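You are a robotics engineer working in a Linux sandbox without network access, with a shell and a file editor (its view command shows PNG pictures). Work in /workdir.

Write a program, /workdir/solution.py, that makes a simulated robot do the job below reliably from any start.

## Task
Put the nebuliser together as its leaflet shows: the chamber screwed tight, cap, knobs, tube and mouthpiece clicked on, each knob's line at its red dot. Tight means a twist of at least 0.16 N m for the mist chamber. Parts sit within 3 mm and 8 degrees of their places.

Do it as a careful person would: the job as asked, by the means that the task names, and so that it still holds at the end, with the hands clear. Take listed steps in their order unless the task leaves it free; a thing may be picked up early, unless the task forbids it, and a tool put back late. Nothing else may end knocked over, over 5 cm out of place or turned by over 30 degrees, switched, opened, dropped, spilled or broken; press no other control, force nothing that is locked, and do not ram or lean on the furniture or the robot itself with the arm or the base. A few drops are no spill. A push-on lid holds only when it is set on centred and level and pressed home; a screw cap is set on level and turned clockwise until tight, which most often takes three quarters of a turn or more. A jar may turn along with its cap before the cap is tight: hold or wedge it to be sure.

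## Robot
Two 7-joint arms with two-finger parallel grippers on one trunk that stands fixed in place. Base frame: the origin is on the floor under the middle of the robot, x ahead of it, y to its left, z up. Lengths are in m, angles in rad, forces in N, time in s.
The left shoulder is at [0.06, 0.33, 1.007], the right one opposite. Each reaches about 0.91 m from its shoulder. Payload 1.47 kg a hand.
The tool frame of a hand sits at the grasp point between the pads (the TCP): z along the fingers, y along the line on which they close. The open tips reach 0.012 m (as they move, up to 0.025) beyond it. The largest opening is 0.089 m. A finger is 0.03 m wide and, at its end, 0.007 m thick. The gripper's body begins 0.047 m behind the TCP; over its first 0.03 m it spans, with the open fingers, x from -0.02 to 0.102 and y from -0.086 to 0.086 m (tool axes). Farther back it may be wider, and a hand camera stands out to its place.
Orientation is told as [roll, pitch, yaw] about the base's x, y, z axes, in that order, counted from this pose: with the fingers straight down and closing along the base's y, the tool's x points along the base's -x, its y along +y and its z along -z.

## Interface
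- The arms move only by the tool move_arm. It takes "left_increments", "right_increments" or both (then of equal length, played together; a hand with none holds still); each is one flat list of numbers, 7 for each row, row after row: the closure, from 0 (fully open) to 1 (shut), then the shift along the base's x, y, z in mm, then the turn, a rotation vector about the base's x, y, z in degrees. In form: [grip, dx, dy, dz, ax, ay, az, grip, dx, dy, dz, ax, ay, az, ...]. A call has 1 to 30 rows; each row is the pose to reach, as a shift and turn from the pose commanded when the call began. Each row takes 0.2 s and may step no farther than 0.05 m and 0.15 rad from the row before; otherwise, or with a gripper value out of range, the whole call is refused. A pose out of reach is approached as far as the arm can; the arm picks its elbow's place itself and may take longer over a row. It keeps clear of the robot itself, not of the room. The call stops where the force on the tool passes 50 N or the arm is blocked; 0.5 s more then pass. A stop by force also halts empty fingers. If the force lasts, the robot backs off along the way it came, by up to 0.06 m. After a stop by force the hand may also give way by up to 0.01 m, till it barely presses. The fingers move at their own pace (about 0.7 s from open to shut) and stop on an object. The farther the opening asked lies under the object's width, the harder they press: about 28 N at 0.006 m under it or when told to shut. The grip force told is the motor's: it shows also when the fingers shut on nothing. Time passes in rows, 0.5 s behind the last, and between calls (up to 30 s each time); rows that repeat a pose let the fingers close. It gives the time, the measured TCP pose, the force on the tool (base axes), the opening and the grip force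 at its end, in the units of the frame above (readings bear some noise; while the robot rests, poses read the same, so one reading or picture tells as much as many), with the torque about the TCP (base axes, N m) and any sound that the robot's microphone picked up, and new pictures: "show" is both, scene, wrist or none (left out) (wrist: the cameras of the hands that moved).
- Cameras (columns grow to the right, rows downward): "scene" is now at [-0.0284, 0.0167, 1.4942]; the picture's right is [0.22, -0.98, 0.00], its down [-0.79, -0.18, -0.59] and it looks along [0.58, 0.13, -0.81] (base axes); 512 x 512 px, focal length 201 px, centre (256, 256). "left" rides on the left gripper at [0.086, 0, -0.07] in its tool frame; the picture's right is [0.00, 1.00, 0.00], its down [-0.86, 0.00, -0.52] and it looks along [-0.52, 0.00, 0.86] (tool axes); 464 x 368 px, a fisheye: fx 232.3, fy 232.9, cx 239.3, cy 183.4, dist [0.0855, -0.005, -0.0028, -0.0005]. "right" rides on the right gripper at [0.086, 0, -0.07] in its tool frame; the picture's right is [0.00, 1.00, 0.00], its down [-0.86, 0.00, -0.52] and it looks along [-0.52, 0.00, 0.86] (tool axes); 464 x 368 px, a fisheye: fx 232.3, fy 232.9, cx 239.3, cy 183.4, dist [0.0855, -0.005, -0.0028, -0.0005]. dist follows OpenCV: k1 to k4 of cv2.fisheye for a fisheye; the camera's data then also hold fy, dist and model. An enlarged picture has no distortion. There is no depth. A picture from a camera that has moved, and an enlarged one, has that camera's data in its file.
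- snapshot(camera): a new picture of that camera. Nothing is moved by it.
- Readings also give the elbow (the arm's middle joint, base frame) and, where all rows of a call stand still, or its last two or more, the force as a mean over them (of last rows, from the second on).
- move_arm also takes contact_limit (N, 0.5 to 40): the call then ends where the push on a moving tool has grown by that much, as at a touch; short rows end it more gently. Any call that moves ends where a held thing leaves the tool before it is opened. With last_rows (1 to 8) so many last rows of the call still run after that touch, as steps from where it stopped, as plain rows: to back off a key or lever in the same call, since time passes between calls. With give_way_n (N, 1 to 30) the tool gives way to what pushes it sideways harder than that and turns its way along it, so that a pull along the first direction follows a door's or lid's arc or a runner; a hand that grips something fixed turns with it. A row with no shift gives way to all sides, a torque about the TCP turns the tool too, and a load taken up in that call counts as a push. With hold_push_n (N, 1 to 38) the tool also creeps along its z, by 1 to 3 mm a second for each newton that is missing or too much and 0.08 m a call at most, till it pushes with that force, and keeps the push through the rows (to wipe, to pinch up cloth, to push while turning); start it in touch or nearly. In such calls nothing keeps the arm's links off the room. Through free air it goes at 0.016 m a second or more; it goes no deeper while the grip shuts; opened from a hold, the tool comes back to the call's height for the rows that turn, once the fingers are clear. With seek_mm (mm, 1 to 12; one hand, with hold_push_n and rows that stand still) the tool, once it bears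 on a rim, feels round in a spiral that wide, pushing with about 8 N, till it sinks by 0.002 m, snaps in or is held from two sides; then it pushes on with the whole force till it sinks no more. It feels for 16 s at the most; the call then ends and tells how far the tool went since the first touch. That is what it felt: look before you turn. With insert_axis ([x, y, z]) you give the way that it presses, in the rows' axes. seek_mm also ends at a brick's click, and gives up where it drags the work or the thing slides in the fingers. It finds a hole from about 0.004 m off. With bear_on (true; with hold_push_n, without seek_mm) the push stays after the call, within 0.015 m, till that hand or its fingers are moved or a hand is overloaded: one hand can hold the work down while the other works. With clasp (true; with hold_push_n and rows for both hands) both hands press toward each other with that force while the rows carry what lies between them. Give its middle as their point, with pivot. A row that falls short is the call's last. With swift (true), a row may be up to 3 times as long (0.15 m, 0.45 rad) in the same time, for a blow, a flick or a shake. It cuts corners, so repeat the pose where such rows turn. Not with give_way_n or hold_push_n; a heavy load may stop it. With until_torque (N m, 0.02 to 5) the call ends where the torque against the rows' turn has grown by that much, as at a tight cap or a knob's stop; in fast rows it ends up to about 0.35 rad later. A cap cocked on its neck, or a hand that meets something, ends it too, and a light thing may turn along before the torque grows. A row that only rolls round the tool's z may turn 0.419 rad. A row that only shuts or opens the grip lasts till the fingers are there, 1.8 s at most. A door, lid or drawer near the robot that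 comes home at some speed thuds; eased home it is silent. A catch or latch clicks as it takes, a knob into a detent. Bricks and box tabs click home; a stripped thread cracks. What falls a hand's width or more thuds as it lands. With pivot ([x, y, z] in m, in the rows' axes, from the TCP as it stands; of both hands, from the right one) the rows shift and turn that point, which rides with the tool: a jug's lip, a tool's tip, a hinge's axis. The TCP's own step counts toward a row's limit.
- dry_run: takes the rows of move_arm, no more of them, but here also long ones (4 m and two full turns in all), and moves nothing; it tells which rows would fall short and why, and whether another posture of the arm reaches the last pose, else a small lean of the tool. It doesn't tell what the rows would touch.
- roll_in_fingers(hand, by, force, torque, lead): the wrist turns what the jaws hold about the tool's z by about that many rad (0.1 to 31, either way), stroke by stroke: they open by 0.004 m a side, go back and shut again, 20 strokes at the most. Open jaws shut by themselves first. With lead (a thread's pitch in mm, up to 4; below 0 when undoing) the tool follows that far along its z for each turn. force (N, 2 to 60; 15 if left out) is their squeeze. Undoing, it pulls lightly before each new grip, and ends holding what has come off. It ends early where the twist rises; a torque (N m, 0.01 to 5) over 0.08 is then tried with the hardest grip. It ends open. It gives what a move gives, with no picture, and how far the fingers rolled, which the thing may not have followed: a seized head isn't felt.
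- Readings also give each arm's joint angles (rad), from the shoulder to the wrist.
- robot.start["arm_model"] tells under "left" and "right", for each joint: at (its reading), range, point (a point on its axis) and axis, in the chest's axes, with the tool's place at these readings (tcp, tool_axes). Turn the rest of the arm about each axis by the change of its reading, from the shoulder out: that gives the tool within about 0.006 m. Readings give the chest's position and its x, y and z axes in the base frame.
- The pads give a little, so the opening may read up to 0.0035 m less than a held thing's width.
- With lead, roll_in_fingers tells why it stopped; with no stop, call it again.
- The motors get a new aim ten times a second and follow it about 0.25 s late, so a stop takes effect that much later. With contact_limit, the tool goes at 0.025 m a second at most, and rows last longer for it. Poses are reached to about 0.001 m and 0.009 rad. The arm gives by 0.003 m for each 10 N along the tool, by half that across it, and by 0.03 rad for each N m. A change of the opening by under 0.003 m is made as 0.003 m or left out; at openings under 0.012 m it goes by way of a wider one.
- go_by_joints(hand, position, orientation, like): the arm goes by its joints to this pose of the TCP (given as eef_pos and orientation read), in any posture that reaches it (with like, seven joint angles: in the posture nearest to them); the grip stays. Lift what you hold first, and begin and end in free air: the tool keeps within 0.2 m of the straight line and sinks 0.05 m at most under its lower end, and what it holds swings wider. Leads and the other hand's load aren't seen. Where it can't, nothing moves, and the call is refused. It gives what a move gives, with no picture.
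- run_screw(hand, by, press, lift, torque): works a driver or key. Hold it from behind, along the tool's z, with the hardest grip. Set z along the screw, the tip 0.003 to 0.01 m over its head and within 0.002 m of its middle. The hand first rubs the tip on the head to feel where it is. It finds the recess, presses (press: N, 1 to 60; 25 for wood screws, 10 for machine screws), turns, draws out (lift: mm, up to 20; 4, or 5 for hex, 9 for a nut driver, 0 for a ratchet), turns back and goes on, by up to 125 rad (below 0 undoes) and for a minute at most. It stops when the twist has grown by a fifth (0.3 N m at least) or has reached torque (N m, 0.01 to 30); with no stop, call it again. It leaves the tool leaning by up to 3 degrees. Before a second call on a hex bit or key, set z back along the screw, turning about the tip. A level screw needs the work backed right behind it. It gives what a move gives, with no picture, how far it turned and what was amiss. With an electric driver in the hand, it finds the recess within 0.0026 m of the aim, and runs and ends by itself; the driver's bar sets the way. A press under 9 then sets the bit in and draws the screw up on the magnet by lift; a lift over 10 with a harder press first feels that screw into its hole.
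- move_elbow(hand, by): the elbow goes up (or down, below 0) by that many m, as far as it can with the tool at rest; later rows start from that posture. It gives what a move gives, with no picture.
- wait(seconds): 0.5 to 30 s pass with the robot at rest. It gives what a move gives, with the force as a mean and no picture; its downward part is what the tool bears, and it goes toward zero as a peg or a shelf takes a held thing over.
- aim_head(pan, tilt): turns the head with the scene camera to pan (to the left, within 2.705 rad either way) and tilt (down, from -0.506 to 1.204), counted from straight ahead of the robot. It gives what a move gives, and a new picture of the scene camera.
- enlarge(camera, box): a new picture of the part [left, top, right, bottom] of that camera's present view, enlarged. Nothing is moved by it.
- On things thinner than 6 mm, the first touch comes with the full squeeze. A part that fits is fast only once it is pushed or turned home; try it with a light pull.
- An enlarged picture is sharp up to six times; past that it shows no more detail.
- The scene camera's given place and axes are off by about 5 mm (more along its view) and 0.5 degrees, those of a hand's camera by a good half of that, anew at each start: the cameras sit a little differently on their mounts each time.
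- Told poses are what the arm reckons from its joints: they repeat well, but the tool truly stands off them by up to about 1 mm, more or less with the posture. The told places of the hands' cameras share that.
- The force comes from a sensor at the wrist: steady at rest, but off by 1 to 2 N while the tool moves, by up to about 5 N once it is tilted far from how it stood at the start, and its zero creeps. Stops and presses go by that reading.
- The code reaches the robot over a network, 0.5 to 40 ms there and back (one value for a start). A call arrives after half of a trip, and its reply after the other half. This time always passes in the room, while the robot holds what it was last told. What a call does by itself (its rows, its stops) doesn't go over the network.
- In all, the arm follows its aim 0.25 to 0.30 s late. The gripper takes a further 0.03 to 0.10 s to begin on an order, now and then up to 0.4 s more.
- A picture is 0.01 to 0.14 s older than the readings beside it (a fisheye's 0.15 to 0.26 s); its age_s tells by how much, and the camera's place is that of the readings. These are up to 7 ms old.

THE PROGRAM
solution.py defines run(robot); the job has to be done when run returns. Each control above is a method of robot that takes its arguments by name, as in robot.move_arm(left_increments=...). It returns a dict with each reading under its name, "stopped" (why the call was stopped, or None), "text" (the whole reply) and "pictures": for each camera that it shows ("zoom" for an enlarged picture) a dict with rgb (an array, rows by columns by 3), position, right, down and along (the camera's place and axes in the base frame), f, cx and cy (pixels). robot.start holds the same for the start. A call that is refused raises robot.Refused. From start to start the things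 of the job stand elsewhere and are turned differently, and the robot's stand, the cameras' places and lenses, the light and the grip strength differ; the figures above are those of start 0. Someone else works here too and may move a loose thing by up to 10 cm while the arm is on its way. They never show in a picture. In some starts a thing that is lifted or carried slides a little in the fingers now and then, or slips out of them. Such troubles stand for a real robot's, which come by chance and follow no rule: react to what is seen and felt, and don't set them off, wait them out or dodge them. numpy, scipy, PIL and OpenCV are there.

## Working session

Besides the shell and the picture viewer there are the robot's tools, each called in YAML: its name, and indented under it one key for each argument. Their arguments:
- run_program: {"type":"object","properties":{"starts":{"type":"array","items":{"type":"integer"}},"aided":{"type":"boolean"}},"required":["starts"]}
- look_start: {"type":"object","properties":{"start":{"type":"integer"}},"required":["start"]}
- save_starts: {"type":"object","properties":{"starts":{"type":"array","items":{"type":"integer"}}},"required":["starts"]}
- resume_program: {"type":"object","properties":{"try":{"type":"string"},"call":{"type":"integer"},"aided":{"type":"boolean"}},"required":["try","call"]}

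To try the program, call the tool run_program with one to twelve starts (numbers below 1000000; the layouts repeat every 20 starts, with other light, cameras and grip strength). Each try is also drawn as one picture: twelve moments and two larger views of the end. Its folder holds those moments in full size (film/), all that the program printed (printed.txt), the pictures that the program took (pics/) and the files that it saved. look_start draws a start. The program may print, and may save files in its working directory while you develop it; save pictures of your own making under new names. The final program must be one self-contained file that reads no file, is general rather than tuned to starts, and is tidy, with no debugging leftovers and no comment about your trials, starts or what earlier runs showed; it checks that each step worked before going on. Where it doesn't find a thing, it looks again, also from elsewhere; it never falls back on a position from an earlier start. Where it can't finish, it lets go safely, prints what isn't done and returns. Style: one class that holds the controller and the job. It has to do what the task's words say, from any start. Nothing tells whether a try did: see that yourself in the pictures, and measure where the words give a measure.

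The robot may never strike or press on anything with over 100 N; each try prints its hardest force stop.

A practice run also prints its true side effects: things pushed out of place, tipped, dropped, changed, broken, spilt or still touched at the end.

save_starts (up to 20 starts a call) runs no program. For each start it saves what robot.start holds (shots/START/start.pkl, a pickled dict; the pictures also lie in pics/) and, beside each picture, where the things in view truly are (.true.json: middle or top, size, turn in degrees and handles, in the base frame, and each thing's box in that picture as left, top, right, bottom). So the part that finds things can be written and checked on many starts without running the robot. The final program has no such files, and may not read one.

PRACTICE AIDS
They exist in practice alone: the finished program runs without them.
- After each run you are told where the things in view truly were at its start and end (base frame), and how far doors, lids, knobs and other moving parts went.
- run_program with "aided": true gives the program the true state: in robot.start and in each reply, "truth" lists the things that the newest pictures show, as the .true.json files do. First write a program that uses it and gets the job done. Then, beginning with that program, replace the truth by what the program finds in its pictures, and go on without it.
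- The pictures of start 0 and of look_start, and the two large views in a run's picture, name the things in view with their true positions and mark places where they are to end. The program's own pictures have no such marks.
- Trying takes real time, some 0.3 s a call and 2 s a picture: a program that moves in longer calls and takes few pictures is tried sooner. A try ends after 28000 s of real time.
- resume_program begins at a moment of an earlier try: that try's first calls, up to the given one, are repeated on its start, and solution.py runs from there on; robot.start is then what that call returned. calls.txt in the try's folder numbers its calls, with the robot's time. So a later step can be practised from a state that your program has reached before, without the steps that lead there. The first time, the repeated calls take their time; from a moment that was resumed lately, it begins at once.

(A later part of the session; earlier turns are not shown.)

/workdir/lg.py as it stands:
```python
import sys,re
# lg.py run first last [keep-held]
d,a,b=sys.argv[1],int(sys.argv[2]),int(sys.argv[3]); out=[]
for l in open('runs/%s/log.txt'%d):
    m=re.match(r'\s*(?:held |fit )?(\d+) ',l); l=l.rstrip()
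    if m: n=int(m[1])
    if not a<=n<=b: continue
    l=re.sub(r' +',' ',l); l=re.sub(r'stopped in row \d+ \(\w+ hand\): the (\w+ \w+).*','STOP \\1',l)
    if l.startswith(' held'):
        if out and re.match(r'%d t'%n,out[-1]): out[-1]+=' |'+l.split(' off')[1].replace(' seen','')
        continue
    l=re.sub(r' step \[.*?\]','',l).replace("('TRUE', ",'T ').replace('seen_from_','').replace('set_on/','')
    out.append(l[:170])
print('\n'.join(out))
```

```bash
cd /workdir && python3 lg.py 021_start21 212 256 | grep -v "settle\|take\|hover"; python3 lg.py 021_start23 238 262 | grep -v "settle\|take\|hover"
```

```text
212 t356 play l [684.4 -13.4 901.6] yaw -20.0 sl 160.0 L [-0.3 0. -0.1 -0.01] w 45.3 19 | [ 0. -0.8 0.6] tilt 0 yaw -1.0
213 t358 play l [684.4 -12.9 888.1] yaw -20.0 sl 160.0 L [ 0.1 -0.1 0. -0.01] w 45.3 19 | [ 0. -0.3 1.1] tilt 0 yaw -1.0
 fit 215 side medicine cup 0.78 [684.74 -13.03 836.91] yaw -20.1 sl 0.2 T [0.684, -0.013], 0.838, -1.0, 0)
 fit 215 above medicine cup 0.94 [683.68 -12.54 836.42] yaw -20.1 sl 0.0 T [0.684, -0.013], 0.838, -1.0, 0)
 fit 215 side medicine cup 0.78 [684.73 -13.07 836.93] yaw -20.1 sl 0.2 T [0.684, -0.013], 0.838, -1.0, 0)
 fit 215 above medicine cup 0.93 [683.82 -12.57 836.93] yaw -20.1 sl 0.2 T [0.684, -0.013], 0.838, -1.0, 0)
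216 t362 play l [684.6 -13.2 882.9] yaw -20.0 sl 160.0 L [ 0.2 0. 0. -0.01] w 45.3 18 | [ 0.1 -0.2 1.3] tilt 0 yaw -1.0
217 t365 lower/play l [685.3 -13.2 857.6] yaw -20.0 sl 160.0 L [ 0. 0.4 0.7 -0.02] w 45.3 18 STOP force on | [ 0.4 -0.2 0.6] tilt 0 yaw -1.0
218 t367 release/play l [685.3 -13.2 857.6] yaw -20.0 sl 160.0 L [ 0. 0.2 0.1 -0.01] w 58.5 0
219 t368 release/play l [684.5 -13.2 894.2] yaw -20.0 sl 160.0 L [-0.2 0. 0.3 0. ] w 58.5 0
 fit 220 side medicine cup 0.92 [685.29 -13.73 806.56] yaw -1.0 sl 0.1 T [0.685, -0.013], 0.807, -1.0, 0)
 fit 221 above medicine cup 0.97 [684.59 -12.87 805.92] yaw -1.0 sl 0.0 T [0.685, -0.013], 0.807, -1.0, 0)
===== green baffle after call 221
 survey {'green baffle': [675.0, 182.0, 0], 'mist chamber': [695.0, 268.0, 0], 'ribbed tube': [760.0, 187.0, 0]}
225 t381 approach/travel/play l [674.1 182.4 841.1] yaw -19.9 sl 159.8 L [ 0. 0.2 0. -0.02] w 47.1 0
 fit 226 measure green baffle 0.76 [675.08 182.8 750.32] yaw -1.0 sl 0.0 T [0.675, 0.182], 0.751, -1.0, 0)
 fit 230 above green baffle 0.79 [675.27 183.12 750.32] yaw -20.0 sl 0.0 T [0.675, 0.182], 0.751, -1.0, 1)
231 t387 lift/play l [674.4 183.1 825.4] yaw -20.4 sl 159.8 L [-0.1 0.3 0. -0.02] w 26.7 18 | [ 0. -1. 0.2] tilt 1 yaw 0.0
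232 t391 travel/play l [641.2 2.9 913.4] yaw -20.4 sl 159.8 L [ 0.2 0. 0. -0.01] w 26.7 18 | [ 0.2 -0.8 0.2] tilt 1 yaw -1.0
 fit 233 match_base nebuliser base 0.97 [683.09 32.83 750.32] yaw -1.0 sl 0.0 T [0.684, 0.032], 0.751, -1.0, 0)
 fit 234 above medicine cup 0.98 [684.76 -12.7 805.92] yaw -1.0 sl 0.0 T [0.685, -0.013], 0.807, -1.0, 0)
235 t394 play l [684.9 -13.4 913.1] yaw -20.5 sl 159.8 L [-0.2 0.1 0.1 -0.01] w 26.7 18 | [-0.5 -0.6 0.5] tilt 1 yaw -1.0
236 t396 play l [683.9 -11.4 899.6] yaw -20.4 sl 159.8 L [-0.1 0.1 0.1 -0.01] w 26.7 18 | [-0.5 -0.5 1. ] tilt 1 yaw -1.0
 fit 238 side green baffle 0.89 [685.54 -11.98 845.12] yaw -20.0 sl 0.4 T [0.684, -0.012], 0.845, -1.0, 1)
 fit 238 above green baffle 0.79 [685.06 -11.8 845.02] yaw -20.0 sl 0.0 T [0.684, -0.012], 0.845, -1.0, 1)
 fit 238 side green baffle 0.89 [685.54 -11.98 845.12] yaw -20.0 sl 0.4 T [0.684, -0.012], 0.845, -1.0, 1)
 fit 238 above green baffle 0.69 [685.36 -11.9 845.12] yaw -20.0 sl 0.4 T [0.684, -0.012], 0.845, -1.0, 1)
239 t398 play l [683.2 -12.8 894.3] yaw -20.4 sl 159.8 L [-0.2 0. 0. 0. ] w 26.7 18 | [-0.4 -0.8 0.3] tilt 1 yaw -1.0
244 t406 lower/play l [683.5 -12.7 866.4] yaw -20.4 sl 159.8 L [ 0.2 -0.1 0.7 0. ] w 26.7 18 STOP force on | [-0.7 -0.9 0.2] tilt 1 yaw 0.0
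245 t407 lower/bear/play l [683. -12.8 866.3] yaw -20.4 sl 160.0 L [-0.2 -0.4 3.8 -0.01] w 26.7 18 | [-1. -0.7 0.3] tilt 1 yaw -1.0
246 t408 lower/bear/play l [683. -12.7 866.3] yaw -20.4 sl 160.2 L [ 1.3 -0.1 8.8 -0.02] w 26.7 18 | [-1. -0.9 0.3] tilt 1 yaw 0.0
247 t410 unload/bear/play l [683.9 -12.6 867.4] yaw -20.4 sl 159.6 L [ 0. 0.1 0.2 -0.01] w 26.7 18 | [-1.2 0. 0.2] tilt 1 yaw -1.0
248 t411 lower/play l [683.8 -12.8 870.8] yaw -20.4 sl 159.6 L [ 0.3 0.1 0. -0.01] w 26.7 18 | [-1.1 -0.8 0.8] tilt 1 yaw -1.0
253 t416 lower/play l [683. -12. 866.3] yaw -20.4 sl 159.6 L [ 0.1 0.3 0.8 -0.01] w 26.7 18 STOP force on | [-1.3 -0.6 1.3] tilt 1 yaw -1.0
254 t418 lower/bear/play l [682.6 -11.8 866.2] yaw -20.1 sl 160.0 L [-0.5 0.1 4.2 -0.01] w 26.7 18 | [-0.6 -0.7 0.4] tilt 1 yaw 0.0
255 t419 lower/bear/play l [682.6 -11.9 866.2] yaw -20.1 sl 160.0 L [-0.6 0.7 8.4 -0.03] w 26.7 18 | [-0.7 -0.7 0.4] tilt 1 yaw 0.0
256 t421 unload/bear/play l [683.3 -11.7 868. ] yaw -20.1 sl 159.7 L [-0.2 0.3 0.4 -0.02] w 26.7 18 | [-0.5 -0.8 0.6] tilt 1 yaw 0.0
 fit 238 above green baffle 0.81 [677.74 174.28 749.38] yaw -20.0 sl 0.0 T [0.678, 0.174], 0.751, 3.0, 1)
239 t387 lift/play l [677.7 174.3 824.3] yaw -20.0 sl 160.2 L [ 0.1 0.4 0. -0.04] w 26.8 19 | [ 0.3 -0.3 2. ] tilt 1 yaw 3.0
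240 t391 travel/play l [656.3 -4.6 913.4] yaw -20.1 sl 159.9 L [-0.2 0.2 0.1 -0.02] w 26.8 18 | [0.5 0.6 1.9] tilt 1 yaw 3.0
 fit 241 match_base nebuliser base 1.00 [694.91 25.59 749.38] yaw 2.9 sl 0.0 T [0.696, 0.025], 0.751, 3.0, 0)
 fit 242 above medicine cup 1.00 [696.52 -20.14 804.98] yaw 2.9 sl 0.0 T [0.697, -0.02], 0.807, 2.0, 0)
243 t394 play l [697.2 -19.9 913.8] yaw -20.1 sl 160.3 L [ 0. 0.4 0.4 -0.03] w 26.8 18 | [ 0.9 -0.1 1.5] tilt 1 yaw 3.0
244 t395 play l [695.6 -20. 898.8] yaw -20.1 sl 160.3 L [ 0.1 0.6 0.2 -0.04] w 26.8 18 | [0.5 0. 1.5] tilt 1 yaw 3.0
 fit 246 side green baffle 0.78 [696.15 -20.33 845.66] yaw -20.1 sl 0.3 T [0.696, -0.02], 0.845, 3.0, 1)
 fit 246 above green baffle 0.80 [695.28 -20.24 843.48] yaw -20.1 sl 0.2 T [0.696, -0.02], 0.845, 3.0, 1)
 fit 246 side green baffle 0.78 [696.15 -20.33 845.66] yaw -20.1 sl 0.3 T [0.696, -0.02], 0.845, 3.0, 1)
 fit 246 above green baffle 0.64 [696.45 -20.27 845.66] yaw -20.1 sl 0.3 T [0.696, -0.02], 0.845, 3.0, 1)
247 t398 play l [697.1 -19.9 894.4] yaw -20.1 sl 159.8 L [-0.1 0.3 0.1 -0.03] w 26.8 18 | [0.8 0.2 1.9] tilt 1 yaw 3.0
249 t402 lower/play l [696.6 -20.5 866.8] yaw -20.1 sl 159.8 L [0. 0.2 0.4 0.01] w 26.8 19 STOP force on | [0.3 0.8 1.5] tilt 1 yaw 3.0
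250 t404 lower/bear/play l [695.8 -20.2 866.4] yaw -20.1 sl 160.1 L [ 0.2 -0.6 3.1 0.01] w 26.8 18 | [0.3 0.5 1.9] tilt 1 yaw 3.0
251 t405 lower/bear/play l [695.8 -20.3 866.4] yaw -20.2 sl 160.1 L [ 1.3 -0.1 7.9 -0.01] w 26.8 18 | [0.3 0.5 1.9] tilt 1 yaw 3.0
252 t406 unload/bear/play l [695.9 -20.3 866.4] yaw -20.2 sl 160.3 L [ 0. 0.5 2.5 -0. ] w 26.8 18 | [0.3 0.5 1.9] tilt 1 yaw 3.0
253 t408 unload/bear/play l [697. -20.2 868.5] yaw -20.1 sl 159.7 L [-0.2 0.2 0. 0.02] w 26.8 18 | [0.9 0.6 1.8] tilt 1 yaw 3.0
254 t409 lower/play l [697. -20.1 871.8] yaw -20.1 sl 159.7 L [-0.3 0.1 -0.1 0.02] w 26.8 18 | [0.9 0.5 1.5] tilt 1 yaw 3.0
259 t414 lower/play l [696.4 -21.3 866.9] yaw -20.1 sl 159.7 L [ 0.8 -0.2 0.6 -0.02] w 26.8 18 STOP force on | [0.5 0.7 1.4] tilt 1 yaw 3.0
260 t415 lower/bear/play l [695.7 -21. 866.6] yaw -20.2 sl 160.0 L [ 0.8 -0.6 4.3 0.01] w 26.8 18 | [0.3 0.2 1.7] tilt 1 yaw 3.0
261 t416 lower/bear/play l [695.7 -21. 866.6] yaw -20.2 sl 159.8 L [ 0.1 0.3 8.4 -0.02] w 26.8 18 | [0.2 0.3 1.7] tilt 1 yaw 3.0
262 t418 unload/bear/play l [696.7 -21.2 867.5] yaw -20.2 sl 159.9 L [ 0.5 0.1 0.4 -0.02] w 26.8 18 | [0.3 0.4 1.8] tilt 1 yaw 3.0
```

```bash
cd /workdir && ls && wc -l src/*.py && cat src/a_geo.py
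```

```text
M2.pkl
build.py
e1.py
e2.py
e3.py
e4.py
e5.py
e6.py
ed.py
f1.py
f2.py
g1.py
geo.pkl
held.py
k1.py
lg.py
lib0.py
m.png
m1.png
mont.py
off.py
pics
r1.py
r2.py
runs
s1.py
shots
sm.py
solution.py
src
src_015
start0
summ.py
t1.py
v1.py
v2.py
views.json
x1.py
  327 src/a_geo.py
  109 src/b_parts.py
   92 src/c0.py
  668 src/c_job.py
   57 src/z_dev.py
    4 src/z_run.py
 1257 total
from itertools import product
from types import SimpleNamespace

import cv2
import numpy as np
from scipy.optimize import least_squares
from scipy.spatial.transform import Rotation

UP = np.array([0.0, 0.0, 1.0])
LEVEL = 1 - UP


def unit(vector):
    return vector / np.maximum(np.linalg.norm(vector, axis=-1, keepdims=True), 1e-9)


def turn(axis, degrees):
    return Rotation.from_euler(axis, degrees, degrees=True).as_matrix()


def frame(origin=(0, 0, 0), axes=None):
    pose = np.eye(4)
    pose[:3, 3] = origin
    if axes is not None:
        pose[:3, :3] = axes
    return pose


def carry(pose, points):
    return np.asarray(points) @ pose[:3, :3].T + pose[:3, 3]


def nudged(pose, step):
    """The pose shifted by step[:3] and turned about its origin by the vector step[3:]."""
    return frame(pose[:3, 3] + step[:3], Rotation.from_rotvec(step[3:]).as_matrix() @ pose[:3, :3])


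def lathe(profile, place=None, marked=(), clear=False):
    """A turned piece. Its (radius, height) profile runs outward, up and back in.

    marked lists the corners that show even where they are not on the outline.
    """
    profile = np.array(profile, float)
    low = profile[:, 1].min() - 1
    cells = np.rint((profile - [0, low]) * 10).astype(np.int32)
    solid = np.zeros(cells.max(axis=0)[::-1] + 10, np.uint8)
    if not clear:
        cv2.fillPoly(solid, [cells], 1)
    place = np.eye(4) if place is None else place
    return SimpleNamespace(profile=profile, low=low, marked=marked, place=place,
                           back=np.linalg.inv(place), solid=cv2.erode(solid, np.ones((5, 5))) > 0)


def piece_edges(piece, eye, spacing):
    """Points and tangents of the edges that a turned piece shows to an eye."""
    eye = carry(piece.back, eye)
    reach, bearing = np.hypot(eye[0], eye[1]), np.arctan2(eye[1], eye[0])
    corners = piece.profile
    sides = np.diff(corners, axis=0)
    normals = unit(sides[:, ::-1] * [1, -1])
    points, tangents = [np.zeros((0, 3))], [np.zeros((0, 3))]
    for i in range(1, len(corners) - 1):
        radius, height = corners[i]
        angle = np.linspace(0, 2 * np.pi, max(20, int(2 * np.pi * radius / spacing)), endpoint=False)
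        before, after = (n[0] * (reach * np.cos(angle - bearing) - radius) + n[1] * (eye[2] - height) > 0
                         for n in normals[i - 1:i + 1])
        if i in piece.marked:
            angle = angle[before | after]
        else:
            angle = angle[(before != after) & (normals[i - 1] @ sides[i] < 0)]
        cos, sin = np.cos(angle), np.sin(angle)
        points.append(np.column_stack([radius * cos, radius * sin, np.full_like(cos, height)]))
        tangents.append(np.column_stack([-sin, cos, np.zeros_like(cos)]))
    for corner, side, normal in zip(corners, sides, normals):
        count = int(np.linalg.norm(side) / spacing)
        if normal[0] < 0.05 or not count:
            continue
        grazing = (corner[0] - normal[1] * (eye[2] - corner[1]) / normal[0]) / max(reach, 1e-6)
        if abs(grazing) >= 1:
            continue
        along = corner + np.outer((np.arange(count) + 0.5) / count, side)
        for angle in bearing + np.arccos(grazing) * np.array([-1, 1]):
            plane = np.array([[np.cos(angle), np.sin(angle), 0], UP])
            points.append(along @ plane)
            tangents.append(np.tile(unit(side) @ plane, (count, 1)))
    return carry(piece.place, np.vstack(points)), np.vstack(tangents) @ piece.place[:3, :3].T


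def hidden(shape, points, eye):
    """Which points the shape hides from the eye, all in the shape's own frame."""
    rays = points[:, None] + unit(eye - points)[:, None] * np.arange(0.8, 90, 1.5)[:, None]
    blocked = np.zeros(len(points), bool)
    for piece in shape:
        local = carry(piece.back, rays)
        rows = np.clip((local[..., 2] - piece.low) * 10 + 0.5, 0, piece.solid.shape[0] - 1)
        columns = np.clip(np.hypot(local[..., 0], local[..., 1]) * 10 + 0.5, 0, piece.solid.shape[1] - 1)
        blocked |= piece.solid[rows.astype(int), columns.astype(int)].any(axis=1)
    return blocked


def make_view(picture, mount, tool=None, opening=0):
    """A picture with its camera, and with the place that a hand's fingers take up in it.

    mount is how the camera truly sits off its told place.
    """
    axes = np.column_stack([picture["right"], picture["down"], picture["along"]])
    told = frame(np.asarray(picture["position"]) * 1000, Rotation.from_matrix(axes).as_matrix())
    rgb = np.asarray(picture["rgb"], np.float32)
    view = SimpleNamespace(rgb=cv2.GaussianBlur(rgb, (0, 0), 0.8), told=told, pose=told @ mount, f=picture["f"],
                           centre=np.array([picture["cx"], picture["cy"]]) - 0.5,
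                           open=np.zeros(rgb.shape[:2], np.float32), fields={})
    view.open[4:-4, 4:-4] = 1
    for side in (-1, 1) if tool is not None else ():
        finger = [(x, side * (opening / 2 + out), finger_reach(opening) - back)
                  for x in (-17.5, 17.5) for back in (-2, 55) for out in (-1, 10 + 0.5 * back)]
        cv2.fillConvexPoly(view.open, cv2.convexHull(project(view, carry(tool, finger)).astype(np.int32)), 0)
    return view


def project(view, points, camera=None):
    local = carry(np.linalg.inv(view.pose if camera is None else camera), points)
    return local[..., :2] / np.maximum(local[..., 2:], 1) * view.f + view.centre


def sample(image, pixels):
    flat = pixels.reshape(len(pixels), -1, 2).astype(np.float32)
    values = cv2.remap(image, flat, None, cv2.INTER_LINEAR, borderMode=cv2.BORDER_REPLICATE)
    return values.reshape(pixels.shape[:-1] + image.shape[2:])


def finger_reach(opening):
    """How far the fingertips stand beyond the TCP at this opening."""
    return np.interp(opening, [0, 20, 35, 50, 65, 78, 89], [25, 25.8, 25.2, 23.4, 20.5, 16.5, 12])


def outline(view, shape, pose, spacing=1.0, covers=()):
    """The shape's visible edge points in its own frame, with their pixels and picture normals."""
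    eye = carry(np.linalg.inv(pose), view.pose[:3, 3])
    points, tangents = map(np.vstack, zip(*(piece_edges(piece, eye, spacing) for piece in shape)))
    keep = ~hidden(shape, points, eye)
    for cover, place in covers:
        back = np.linalg.inv(place)
        keep &= ~hidden(cover, carry(back @ pose, points), carry(back, view.pose[:3, 3]))
    points, tangents = points[keep], tangents[keep]
    pixels = project(view, carry(pose, points))
    along = unit(project(view, carry(pose, points + 0.05 * tangents)) - pixels)
    return points, pixels, along[:, ::-1] * [1, -1]


def nearest_edges(view, pixels, normals, window):
    """Offsets along the normals to the clearest colour edges nearby, and how clear these are."""
    span = int(np.ceil(window)) + 2
    steps = np.arange(-span, span + 0.1, 0.5)
    strip = pixels[:, None] + normals[:, None] * steps[:, None]
    sideways = (normals[:, ::-1] * [1, -1])[:, None]
    colours = sum(sample(view.rgb, strip + k * sideways) for k in (-1.5, 0, 1.5)) / 3
    slope = np.linalg.norm(colours[:, 2:] - colours[:, :-2], axis=2)
    left, middle, right = slope[:, :-2], slope[:, 1:-1], slope[:, 2:]
    steps = steps[2:-2]
    merit = np.sqrt(middle) * np.exp(-0.5 * (steps / window) ** 2) * ((middle >= left) & (middle > right))
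    best = np.arange(len(pixels)), merit.argmax(axis=1)
    bend = np.minimum(left[best] - 2 * middle[best] + right[best], -1e-6)
    offsets = steps[best[1]] + np.clip(0.25 * (left[best] - right[best]) / bend, -0.25, 0.25)
    return offsets, np.clip((middle[best] - 2) / 6, 0, 1) * (merit[best] > 0)


def edge_rows(view, shape, pose, window, covers=()):
    """Weighted linear equations for a step of the shape's pose, and how well each edge point agrees."""
    points, pixels, normals = outline(view, shape, pose, covers=covers)
    seen = sample(view.open, pixels) > 0.5 if len(points) else []
    if sum(seen) < 12:
        return np.zeros((0, 6)), np.zeros(0), np.zeros(0)
    points, pixels, normals = points[seen], pixels[seen], normals[seen]
    scale = view.f / np.linalg.norm(carry(pose, points.mean(axis=0)) - view.pose[:3, 3])
    window = max(window * scale, 1.5)
    offsets, clarity = nearest_edges(view, pixels, normals, window)
    steps = np.diag([1e-2] * 3 + [1e-4] * 3)
    moved = [project(view, carry(nudged(pose, step), points)) for step in steps]
    slopes = ((np.array(moved) - pixels) * normals).sum(axis=2).T / np.diag(steps)
    weights = np.sqrt(clarity) / (1 + (2 * offsets / window) ** 2) / np.hypot(1.0, 0.15 * scale)
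    return slopes * weights[:, None], offsets * weights, clarity * (abs(offsets) < max(0.35 * scale, 1.0))


def fit_pose(views, shape, guess, slack, covers=(), windows=(1.5, 1.0, 0.7, 0.5, 0.4, 0.4)):
    """Lay the shape's edges on those in the views; returns the pose and the share that agrees.

    The columns of slack are the ways in which, and how far, the guess may be wrong.
    """
    slack = np.diag(slack) if np.ndim(slack) == 1 else slack
    amounts, pose, share = np.zeros(slack.shape[1]), guess, 0.0
    for window in windows:
        slopes, offsets, agree = map(np.concatenate, zip(*(edge_rows(v, shape, pose, window, covers) for v in views)))
        if not len(offsets):
            return pose, 0.0
        slopes = slopes @ slack
        amounts += np.linalg.solve(slopes.T @ slopes + np.eye(len(amounts)), slopes.T @ offsets - amounts)
        pose, share = nudged(guess, slack @ amounts), agree.mean()
    return pose, share


def edge_field(view, blur):
    """Per pixel, how clearly (up to 1) and across which direction the colour changes."""
    soft = cv2.GaussianBlur(view.rgb, (0, 0), blur)
    across, down = (cv2.Sobel(soft, cv2.CV_32F, *order) * blur / 8 for order in ((1, 0), (0, 1)))
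    tensor = np.dstack([(across * across).sum(axis=2), (across * down).sum(axis=2), (down * down).sum(axis=2)])
    power = tensor[..., 0] + tensor[..., 2]
    around = cv2.dilate(power, np.ones((2 * int(1.5 * blur) + 1,) * 2))
    return np.dstack([tensor[..., 0] - tensor[..., 2], 2 * tensor[..., 1]]) / (around + 9)[..., None]


def likeness(view, ground, tint):
    """Per pixel, how well its colour, taken against the board's, agrees with the tint."""
    red, green, blue = np.moveaxis(np.log((view.rgb + 8) / (ground + 8)), -1, 0)
    light = np.maximum(np.maximum(red, green), blue)
    spread = 0.09 + 0.3 * np.hypot(*tint[:2])
    hue = np.exp(-0.5 * ((red - green - tint[0]) ** 2 + (blue - green - tint[1]) ** 2) / spread ** 2)
    stands_out = np.clip(np.maximum(light / 0.3, np.hypot(red - green, blue - green) / 0.25) - 0.3, 0, 1)
    return (hue * stands_out * np.exp(-0.5 * ((light - tint[2]) / 0.6) ** 2)).astype(np.float32)


def match(view, shape, pose, shifts, covers=(), paint=None):
    """For each shift of the pose, how well the view shows the shape's edges and the paint within them."""
    scale = view.f / np.linalg.norm(pose[:3, 3] - view.pose[:3, 3])
    blur = max(round(1.4 * scale) / 2, 1.0)
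    if blur not in view.fields:
        view.fields[blur] = np.dstack([edge_field(view, blur) * view.open[..., None], view.open])
    points, _, normals = outline(view, shape, pose, 2.0, covers)
    if len(points) < 12:
        return np.zeros(len(shifts))
    pixels = project(view, carry(pose, points) + shifts[:, None])
    wanted = np.column_stack([normals[:, 0] ** 2 - normals[:, 1] ** 2, 2 * normals[:, 0] * normals[:, 1]])
    found = sample(view.fields[blur], pixels)
    scores = (found[..., :2] * wanted).sum(axis=(1, 2)) / np.maximum(found[..., 2].sum(axis=1), len(points) / 2)
    if paint is not None:
        scores *= np.sqrt(sample(paint, 0.8 * pixels + 0.2 * pixels.mean(axis=1, keepdims=True)).mean(axis=1))
    return scores


def best_pose(view, shape, guesses, shifts, covers=(), paint=None):
    """Of the guessed poses, each moved by each shift, the one that the view shows best, and its score."""
    scores = np.array([match(view, shape, guess, shifts, covers, paint) for guess in guesses])
    guess, shift = np.unravel_index(scores.argmax(), scores.shape)
    return frame(shifts[shift]) @ guesses[guess], scores.max()


def grid(reach, step, first=(1, 0, 0), second=(0, 1, 0)):
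    """Shifts that cover a square in the plane of two directions."""
    ticks = np.arange(-reach, reach + step / 2, step)
    return np.stack(np.meshgrid(ticks, ticks), axis=-1).reshape(-1, 2) @ np.array([first, second], float)


def bearing_of(vector):
    return np.degrees(np.arctan2(vector[1], vector[0]))


def heading(pose):
    """The bearing of a pose's x axis, in degrees."""
    return bearing_of(pose[:3, 0])


def slant(pose):
    """How far a pose's z axis is off the vertical, in degrees."""
    return np.degrees(np.arccos(np.clip(pose[2, 2], -1, 1)))


def wrapped(angle, period=360):
    return (angle + period / 2) % period - period / 2


def pinch_point(tool, opening):
    """The point between the fingertips, near their lower corner, with which parts are taken."""
    return carry(tool, [-9, 0, finger_reach(opening)])


def leaning(point, bearing, tilt, opening):
    """The tool pose with the fingertips at the point, leaning toward the bearing, the camera ahead of them."""
    axes = turn("z", bearing) @ turn("y", -tilt) @ np.diag([1.0, -1, -1])
    return frame(point - pinch_point(frame(axes=axes), opening), axes)


def raised(pose, height):
    return frame(height * UP) @ pose


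def swung(pose, centre, degrees):
    """The pose turned about the vertical through the centre."""
    return frame(centre, turn("z", degrees)) @ frame(-centre) @ pose


def step_between(start, goal):
    return np.r_[goal[:3, 3] - start[:3, 3], Rotation.from_matrix(goal[:3, :3] @ start[:3, :3].T).as_rotvec()]


def route(poses, pace):
    """Poses along straight lines through the given ones, at most a pace apart."""
    way = [poses[0]]
    for start, goal in zip(poses, poses[1:]):
        step = step_between(start, goal)
        count = int(max(np.linalg.norm(step[:3]) / pace, np.linalg.norm(step[3:]) / 0.12)) + 1
        way += [nudged(start, step * (i + 1) / count) for i in range(count)]
    return way


def apart(first, second):
    """The level distance between two poses."""
    return np.linalg.norm(first[:2, 3] - second[:2, 3])


def hand_points(opening):
    """Points on the fingers, the gripper's body and its camera, in the tool frame."""
    fingers = [(x, side * (opening / 2 + out), finger_reach(opening) - back)
               for x in (-15, 0, 15) for side in (-1, 1) for back in (0, 12, 25, 45) for out in (0, 7 + 0.4 * back)]
    body = [(x, y, z) for x in (-20, 20) for y in np.linspace(-86, 86, 9) for z in (-47, -75)]
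    wrist = [(45 * np.cos(angle), 45 * np.sin(angle), z) for angle in np.arange(1.5, 5, 0.8) for z in range(-250, -90, 25)]
    return np.vstack([fingers, body, wrist, grid(1, 0.5) * [32, 35, 0] + [70, 0, -47]])


def stretch(shoulder, tool):
    """How far the wrist is from the shoulder with the tool at this pose."""
    way = shoulder - carry(tool, [0, 0, -247])
    along = way @ tool[:3, 2]
    return np.hypot(along, np.linalg.norm(way - along * tool[:3, 2]) - 76)


def tipped(pose, pivot, rotation):
    """The pose turned by the rotation vector about the pivot."""
    return frame(pivot, Rotation.from_rotvec(rotation).as_matrix()) @ frame(-pivot) @ pose
```

```bash
cd /workdir && cat src/b_parts.py src/z_run.py src/z_dev.py build.py ed.py off.py lg.py
```

```text
def disc(radius, height, place=None):
    """A flat round mark."""
    return lathe([(radius + 0.1, height), (radius, height), (0, height)], place, marked=(1,), clear=True)


def bore(radius):
    """The mouth of a hole in a part's foot."""
    return disc(radius, 0.2, frame(axes=turn("x", 180)))


def oval(along, across=1.0):
    return np.diag([along, across, 1, 1])


def shaft(y):
    return lathe([(0, 52), (3, 52), (3, 61.5), (2.2, 63.3), (0, 63.3)], frame((-26, y, 0)))


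def part(name, shape, tint, width, pinch, belly, squeeze, seat, entry,
         mate=None, inner=False, ease=8, proud=0, clicks=False, screws=False, period=0, gripped=None):
    """One part of the leaflet.

    tint: its colour against the board's (red and blue over green, brightness; logarithms)
    width, squeeze: how wide it is between the fingers, and by how much they close under that
    pinch, belly: the heights at which it is taken to be fitted and to be turned over
    seat, entry: where its foot ends up in the base's frame, and how far above that it first meets something
    mate, inner: the part that centres it, and whether it goes into its seat rather than over it
    ease: the push that may be used to get it on, in newtons
    proud: how far above its seat it rests when it is only set on
    period: the turn after which it looks the same again, 0 for a round one
    gripped: its shape between fingers that close along y, for a soft part
    """
    corners = np.vstack([piece.profile for piece in shape if piece.solid.any()])
    return SimpleNamespace(name=name, shape=shape, tint=tint, width=width, pinch=pinch, belly=belly, squeeze=squeeze,
                           seat=frame(seat), entry=entry, mate=mate, inner=inner, ease=ease, proud=proud,
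                           clicks=clicks, screws=screws, period=period, gripped=gripped or shape,
                           corners=corners, radius=corners[:, 0].max(), height=corners[:, 1].max())


def middle_of(item, pose):
    return carry(pose, [0, 0, item.height / 2])


def lowest(item, pose):
    """The height of a part's lowest point."""
    return pose[2, 3] + (item.corners @ [-np.hypot(*pose[:2, 2]), pose[2, 2]]).min()


def resting(item, place, axes):
    """The pose with these axes in which a part touches the ground, its middle over the place."""
    pose = frame(place - axes[:, 2] * item.height / 2, axes)
    return raised(pose, place[2] - lowest(item, pose))


# Frames of the base and the parts: origin under the middle of the foot, z up, x toward the base's back.
BASE = [
    disc(1.85, 52.2, frame((-8, 64, 0))), disc(1.85, 52.2, frame((-8, 18, 0))), shaft(64), shaft(18),
    lathe([(14.5, 52), (14.5, 60), (11.4, 60), (11.4, 52)], frame((28, 50, 0)), marked=(1, 2)),
    lathe([(26.4, 52), (26.4, 68), (22.4, 68), (22.4, 52)], frame((0, -45, 0)), marked=(2,)),
    disc(7.9, 52.5, frame((28, 50, 0))), disc(11, 52.5, frame((0, -45, 0))),
]
BASE_HALF = np.array([55, 90])
BASE_TOP = 52
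BASE_POSTS = [((0, -45, 0), 27, 68), ((28, 50, 0), 15, 60), ((-26, 64, 0), 4, 64), ((-26, 18, 0), 4, 64)]
BOARD_HALF = np.array([160, 310])
BOARD_THICKNESS = 11
FILTER = [(0, 0), (9.3, 0), (11, 1.8), (11, 20), (9.7, 21.3), (0, 21.3)]
KNOB = [lathe([(0, 0), (12, 0), (12, 15.6), (11, 16.6), (0, 16.6)], marked=(3,)), bore(4.5),
        lathe([(0, 1), (1.2, 1), (1.2, 11.3), (0, 11.3)], frame((0, 0, 16.9), turn("y", 90)) @ oval(0.2), clear=True)]
PARTS = {item.name: item for item in [
    part("air filter", [lathe(FILTER, marked=(4,))], gripped=[lathe(FILTER, oval(1.03, 0.9), marked=(4,))],
         tint=(0.17, -0.72, 0.75), width=22, pinch=11, belly=11, squeeze=3,
         seat=(28, 50, 52), entry=8, inner=True, ease=0, proud=1.5),
    part("filter cap", [lathe([(0, 0), (18, 0), (18, 23.7), (17, 24.7), (0, 24.7)], marked=(3,)), bore(16.2)],
         tint=(-0.87, -0.04, 0.18), width=36, pinch=10, belly=11, squeeze=9,
         seat=(28, 50, 52), entry=21.3, proud=2, clicks=True),
    part("mist knob", KNOB,
         tint=(-0.48, 0.49, 0.53), width=24, pinch=6, belly=8.5, squeeze=9,
         seat=(-26, 64, 52), entry=11.5, proud=2, clicks=True, period=360),
    part("timer knob", KNOB,
         tint=(0.05, -0.03, 0.42), width=24, pinch=6, belly=8.5, squeeze=9,
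         seat=(-26, 18, 52), entry=11.5, proud=2, clicks=True, period=360),
    part("cup holder ring", [lathe([(18.4, 5), (18.4, 0), (20.5, 0), (22, 1.5), (22, 5), (25.8, 5), (25.8, 14.7),
                                    (18.4, 14.7), (18.4, 5)], marked=(7,))],
         tint=(0.76, -0.74, 0.5), width=51.6, pinch=8.5, belly=10, squeeze=4,
         seat=(0, -45, 63), entry=5, inner=True),
    part("medicine cup", [lathe([(0, 0), (16.2, 0), (18, 2), (18, 22.3), (23, 22.3), (23, 31), (15, 31), (15, 3),
                                 (3, 3), (3, 24.8), (2, 26.8), (0, 26.8)], marked=(6, 10))],
         tint=(0.07, -0.08, 0.7), width=46, pinch=25, belly=22, squeeze=4,
         seat=(0, -45, 55.6), entry=22.3, mate="cup holder ring", inner=True),
    part("green baffle", [lathe([(0, 0), (6.6, 0), (6.6, 31.2), (13.5, 31.2), (13.5, 40.5), (5.7, 43.7), (0, 44)])],
         tint=(-0.53, -0.51, 0.17), width=27, pinch=28, belly=30, squeeze=4,
         seat=(0, -45, 58.6), entry=28, mate="medicine cup"),
    part("mist chamber", [lathe([(0, 0), (30.2, 0), (30.2, 14), (30, 14.3), (30, 58.1), (26.9, 62.3), (9, 62.3),
                                 (9, 78.5), (8, 80), (6, 80), (0, 80)], marked=(2, 9))],
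         tint=(-0.08, 0.05, 0.65), width=60, pinch=35, belly=30, squeeze=10,
         seat=(0, -45, 52), entry=51, mate="cup holder ring", proud=8, screws=True),
    part("ribbed tube", [lathe([(0, 0), (12.5, 0), (12.5, 47.6), (9, 47.6), (9, 61), (7.3, 62.7), (6, 62.7),
                                (0, 62.7)], marked=(6,))],
         tint=(-0.23, 0.14, 0.3), width=25, pinch=28, belly=20, squeeze=9,
         seat=(0, -45, 115.8), entry=16.2, mate="mist chamber", proud=2, clicks=True),
    part("mouthpiece", [lathe([(0, 0), (12.6, 0), (12.6, 16), (11.2, 22), (0, 22)]),
                        lathe([(0, 22), (11.1, 22), (13.1, 28), (14, 47), (12.6, 48.7), (0, 48.7)], oval(0.55)),
                        disc(11, 48.9, oval(0.42))],
         tint=(0.05, -0.06, 0.7), width=25.2, pinch=6, belly=10, squeeze=9,
         seat=(0, -45, 164), entry=14.5, mate="ribbed tube", ease=12, proud=5.5, clicks=True, period=180),
]}


def run(robot):
    Assembler(robot).run()

import pickle, time, traceback, base64, zlib
np.set_printoptions(precision=2, suppress=True, linewidth=200)
D = None
def fmt(p): return '%s yaw %.1f sl %.1f' % (np.round(p[:3, 3], 2), heading(p), slant(p))
def log(*a):
    with open('log.txt', 'a') as f: print(*a, file=f)
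_fit = fit_pose
def fit_pose(views, shape, guess, slack, covers=(), **k):
    pose, share = _fit(views, shape, guess, slack, covers, **k)
    who = traceback.extract_stack()[-2].name
    names = ['nebuliser base'] if shape is BASE or shape[0] is BASE[0] else [n for n, p in PARTS.items() if p.shape is shape or p.gripped is shape]
    name = min(names, key=lambda n: np.linalg.norm(np.array(D.T[n]['centre']) * 1000 - pose[:3, 3]) if n in D.T else 0) if names else '?'
    t = D.T.get(name)
    log('   fit', D.n, who, name, '%.2f' % share, fmt(pose), 'step', step_between(guess, pose) * [1, 1, 1, 57, 57, 57], t and ('TRUE', t['centre'][:2], t['foot_top_z'][0], t['yaw'] + 90, t['tilt']))
    v = views[-1]; im = cv2.resize(v.rgb.astype(np.uint8), None, fx=2, fy=2)
    for u in [u for u in outline(v, shape, pose, 1.5, covers)[1] if sample(v.open, u[None])[0]]: cv2.circle(im, tuple(np.rint((u * 2 + .5) * 8).astype(int)), 10, (255, 0, 255), -1, cv2.LINE_AA, 3)
    cv2.imwrite('d%04d_%s.jpg' % (D.n, who), cv2.resize(im, None, fx=.5, fy=.5, interpolation=cv2.INTER_AREA)[:, :, ::-1])
    return pose, share
class Dev(Assembler):
    n = 0
    def call(s, control, **a):
        r = Assembler.call(s, control, **a); s.n += 1
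        for x in r.get('truth') or []: s.T[x['name']] = x
        who = '/'.join(f.name for f in traceback.extract_stack()[-5:-1] if f.name not in ('run', 'move', 'fit'))
        if 'left_eef_pos' in r:
            extra = {k: v for k, v in r.items() if not k.startswith(('left_', 'right_', 'chest', 'head', 'stopped')) and 'allow' not in k and k not in ('t', 'text', 'pictures', 'truth')}
            log(s.n, 't%.0f' % r['t'], who, s.hand[0], fmt(s.tool()), 'L', s.load()[[0, 1, 2, 5]], 'w %.1f %.0f' % (s.reading('grip_width') * 1000, s.reading('finger_force')), (r['stopped'] or '')[:150], extra or '')
        elif control == 'enlarge':
            p = dict(r['pictures']['zoom']); p['rgb'] = cv2.imencode('.png', p['rgb'])[1]
            pickle.dump(dict(pic=p, who=who, T=s.T, state=s.dump()), open('v%04d.pkl' % s.n, 'wb'))
        if s.held and r.get('truth') is not None and s.held.name in s.T:
            t = s.T[s.held.name]; log('      held', s.n, 't%.1f' % s.state['t'], 'off', np.round(np.array(t['centre']) * 1000 - carry(s.tool() @ s.hold, [0, 0, s.held.height / 2]), 1) if s.hold is not None else '', 'tilt', t['tilt'], 'yaw', t['yaw'] + 90, 'seen' if s.held.name in [x['name'] for x in r['truth']] else 'stale')
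        return r
    def dump(s):
        d = {k: v for k, v in vars(s).items() if k not in ('robot', 'lenses', 'T', 'state', 'n')}
        d['fitted'] = [i.name for i in s.fitted]; d['held'] = s.held and s.held.name
        d['state'] = {k: v for k, v in s.state.items() if k.startswith(('left_', 'right_'))}
        return d
    def fit(s, item):
        log('=====', item.name, 'after call', s.n); pickle.dump(s.dump(), open('s%04d.pkl' % s.n, 'wb'))
        try: return Assembler.fit(s, item)
        except Trouble as e: log('!!!!! TROUBLE', e); raise
    def survey(s, *a, **k):
        f = Assembler.survey(s, *a, **k); log('   survey', {n: np.round(p[:2, 3]).tolist() + [round(slant(p))] for n, p in f.items()}); return f
def run(robot):
    global D
    extra = 0
    if RESUME:
        if 'left_eef_pos' not in robot.start: robot.start = robot.wait(seconds=0.5); extra += 1
        robot.start['pictures'] = {h: robot.snapshot(camera=h)['pictures'][h] for h in SIDES}; extra += 2
    D = s = Dev(robot); s.T = {}; s.n = extra
    if RESUME:
        d = pickle.loads(zlib.decompress(base64.b64decode(RESUME))); d.pop('state'); s.n += d.pop('at')
        vars(s).update(d); s.fitted = [PARTS[n] for n in s.fitted]; s.held = s.held and PARTS[s.held]
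    try: (globals().get('experiment') or Dev.run)(s)
    finally: print('END t', s.state['t'], 'calls', s.n, 'fitted', len(s.fitted))
import sys,pickle,zlib,base64,re
src=''.join(open('src/'+f).read() for f in('a_geo.py','b_parts.py','c_job.py'))
if 'final' in sys.argv: src+=open('src/z_run.py').read()
else:
    R=None
    for a in sys.argv[1:]:
        if a.endswith('.pkl'):
            d=pickle.load(open(a,'rb')); d=d['state'] if 'pic' in d else d
            d['at']=int(a[-8:-4]); R=base64.b64encode(zlib.compress(pickle.dumps(d)))
    src+='\nRESUME=%r\n'%R+open('src/z_dev.py').read()+''.join(open(a).read() for a in sys.argv[1:] if a.endswith('.py'))
open('solution.py','w').write(src); compile(src,'solution.py','exec')
def sub(f,*pairs):
    s=open(f).read()
    for a,b in zip(pairs[::2],pairs[1::2]):
        assert s.count(a)==1,(s.count(a),a)
        s=s.replace(a,b)
    open(f,'w').write(s)
def method(f,name,new,indent='    '):
    import re
    s=open(f).read()
    m=re.search(r'^%sdef %s\(.*?(?=^%s(def |# |class )|^[A-Za-z#]|\Z)'%(indent,name,indent),s,re.S|re.M)
    tail=re.search(r'\n*\Z',m.group(0)).group(0)
    open(f,'w').write(s[:m.start()]+(new.strip('\n')+tail if new else '')+s[m.end():])
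A,B,C,Z='src/a_geo.py','src/b_parts.py','src/c_job.py','src/z_dev.py'
exec(''.join(open('src/'+f).read() for f in('a_geo.py','b_parts.py','c_job.py')))
import pickle,glob,time
from v2 import tile
np.set_printoptions(precision=2,suppress=True,linewidth=190)
def load(f):
    d=pickle.load(open(f,'rb')); p=d['pic']; p['rgb']=cv2.imdecode(p['rgb'],1)
    s=Assembler.__new__(Assembler); vars(s).update(d['state']); s.fitted=[PARTS[n] for n in s.fitted]; s.held=s.held and PARTS[s.held]
    cam=min(SIDES,key=lambda h:np.linalg.norm(carry(s.tool(h),[86,0,-70])-np.array(p['position'])*1000))
    s.view=make_view(p,s.mounts[cam],s.tool(),s.reading('grip_width')*1000); s.who=d['who']; s.T=d['T']; s.cam=cam; s.f=f; s.pic=p
    return s
def true(s,n):
    t=s.T[n]; return frame([t['centre'][0]*1000,t['centre'][1]*1000,t['foot_top_z'][0]*1000],turn('z',t['yaw']+90))
def draw(v,items,size=300,covers=()):
    im=cv2.resize(v.rgb.astype(np.uint8),None,fx=2,fy=2)
    for S,pose in items:
        for u in outline(v,S,pose,1.5,covers)[1]: cv2.circle(im,tuple(np.rint((u*2+.5)*8).astype(int)),14,(255,0,255),-1,cv2.LINE_AA,3)
    return cv2.resize(im,(size,size),interpolation=cv2.INTER_AREA)
import sys,re
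# lg.py run first last [keep-held]
d,a,b=sys.argv[1],int(sys.argv[2]),int(sys.argv[3]); out=[]
for l in open('runs/%s/log.txt'%d):
    m=re.match(r'\s*(?:held |fit )?(\d+) ',l); l=l.rstrip()
    if m: n=int(m[1])
    if not a<=n<=b: continue
    l=re.sub(r' +',' ',l); l=re.sub(r'stopped in row \d+ \(\w+ hand\): the (\w+ \w+).*','STOP \\1',l)
    if l.startswith(' held'):
        if out and re.match(r'%d t'%n,out[-1]): out[-1]+=' |'+l.split(' off')[1].replace(' seen','')
        continue
    l=re.sub(r' step \[.*?\]','',l).replace("('TRUE', ",'T ').replace('seen_from_','').replace('set_on/','')
    out.append(l[:170])
print('\n'.join(out))
```

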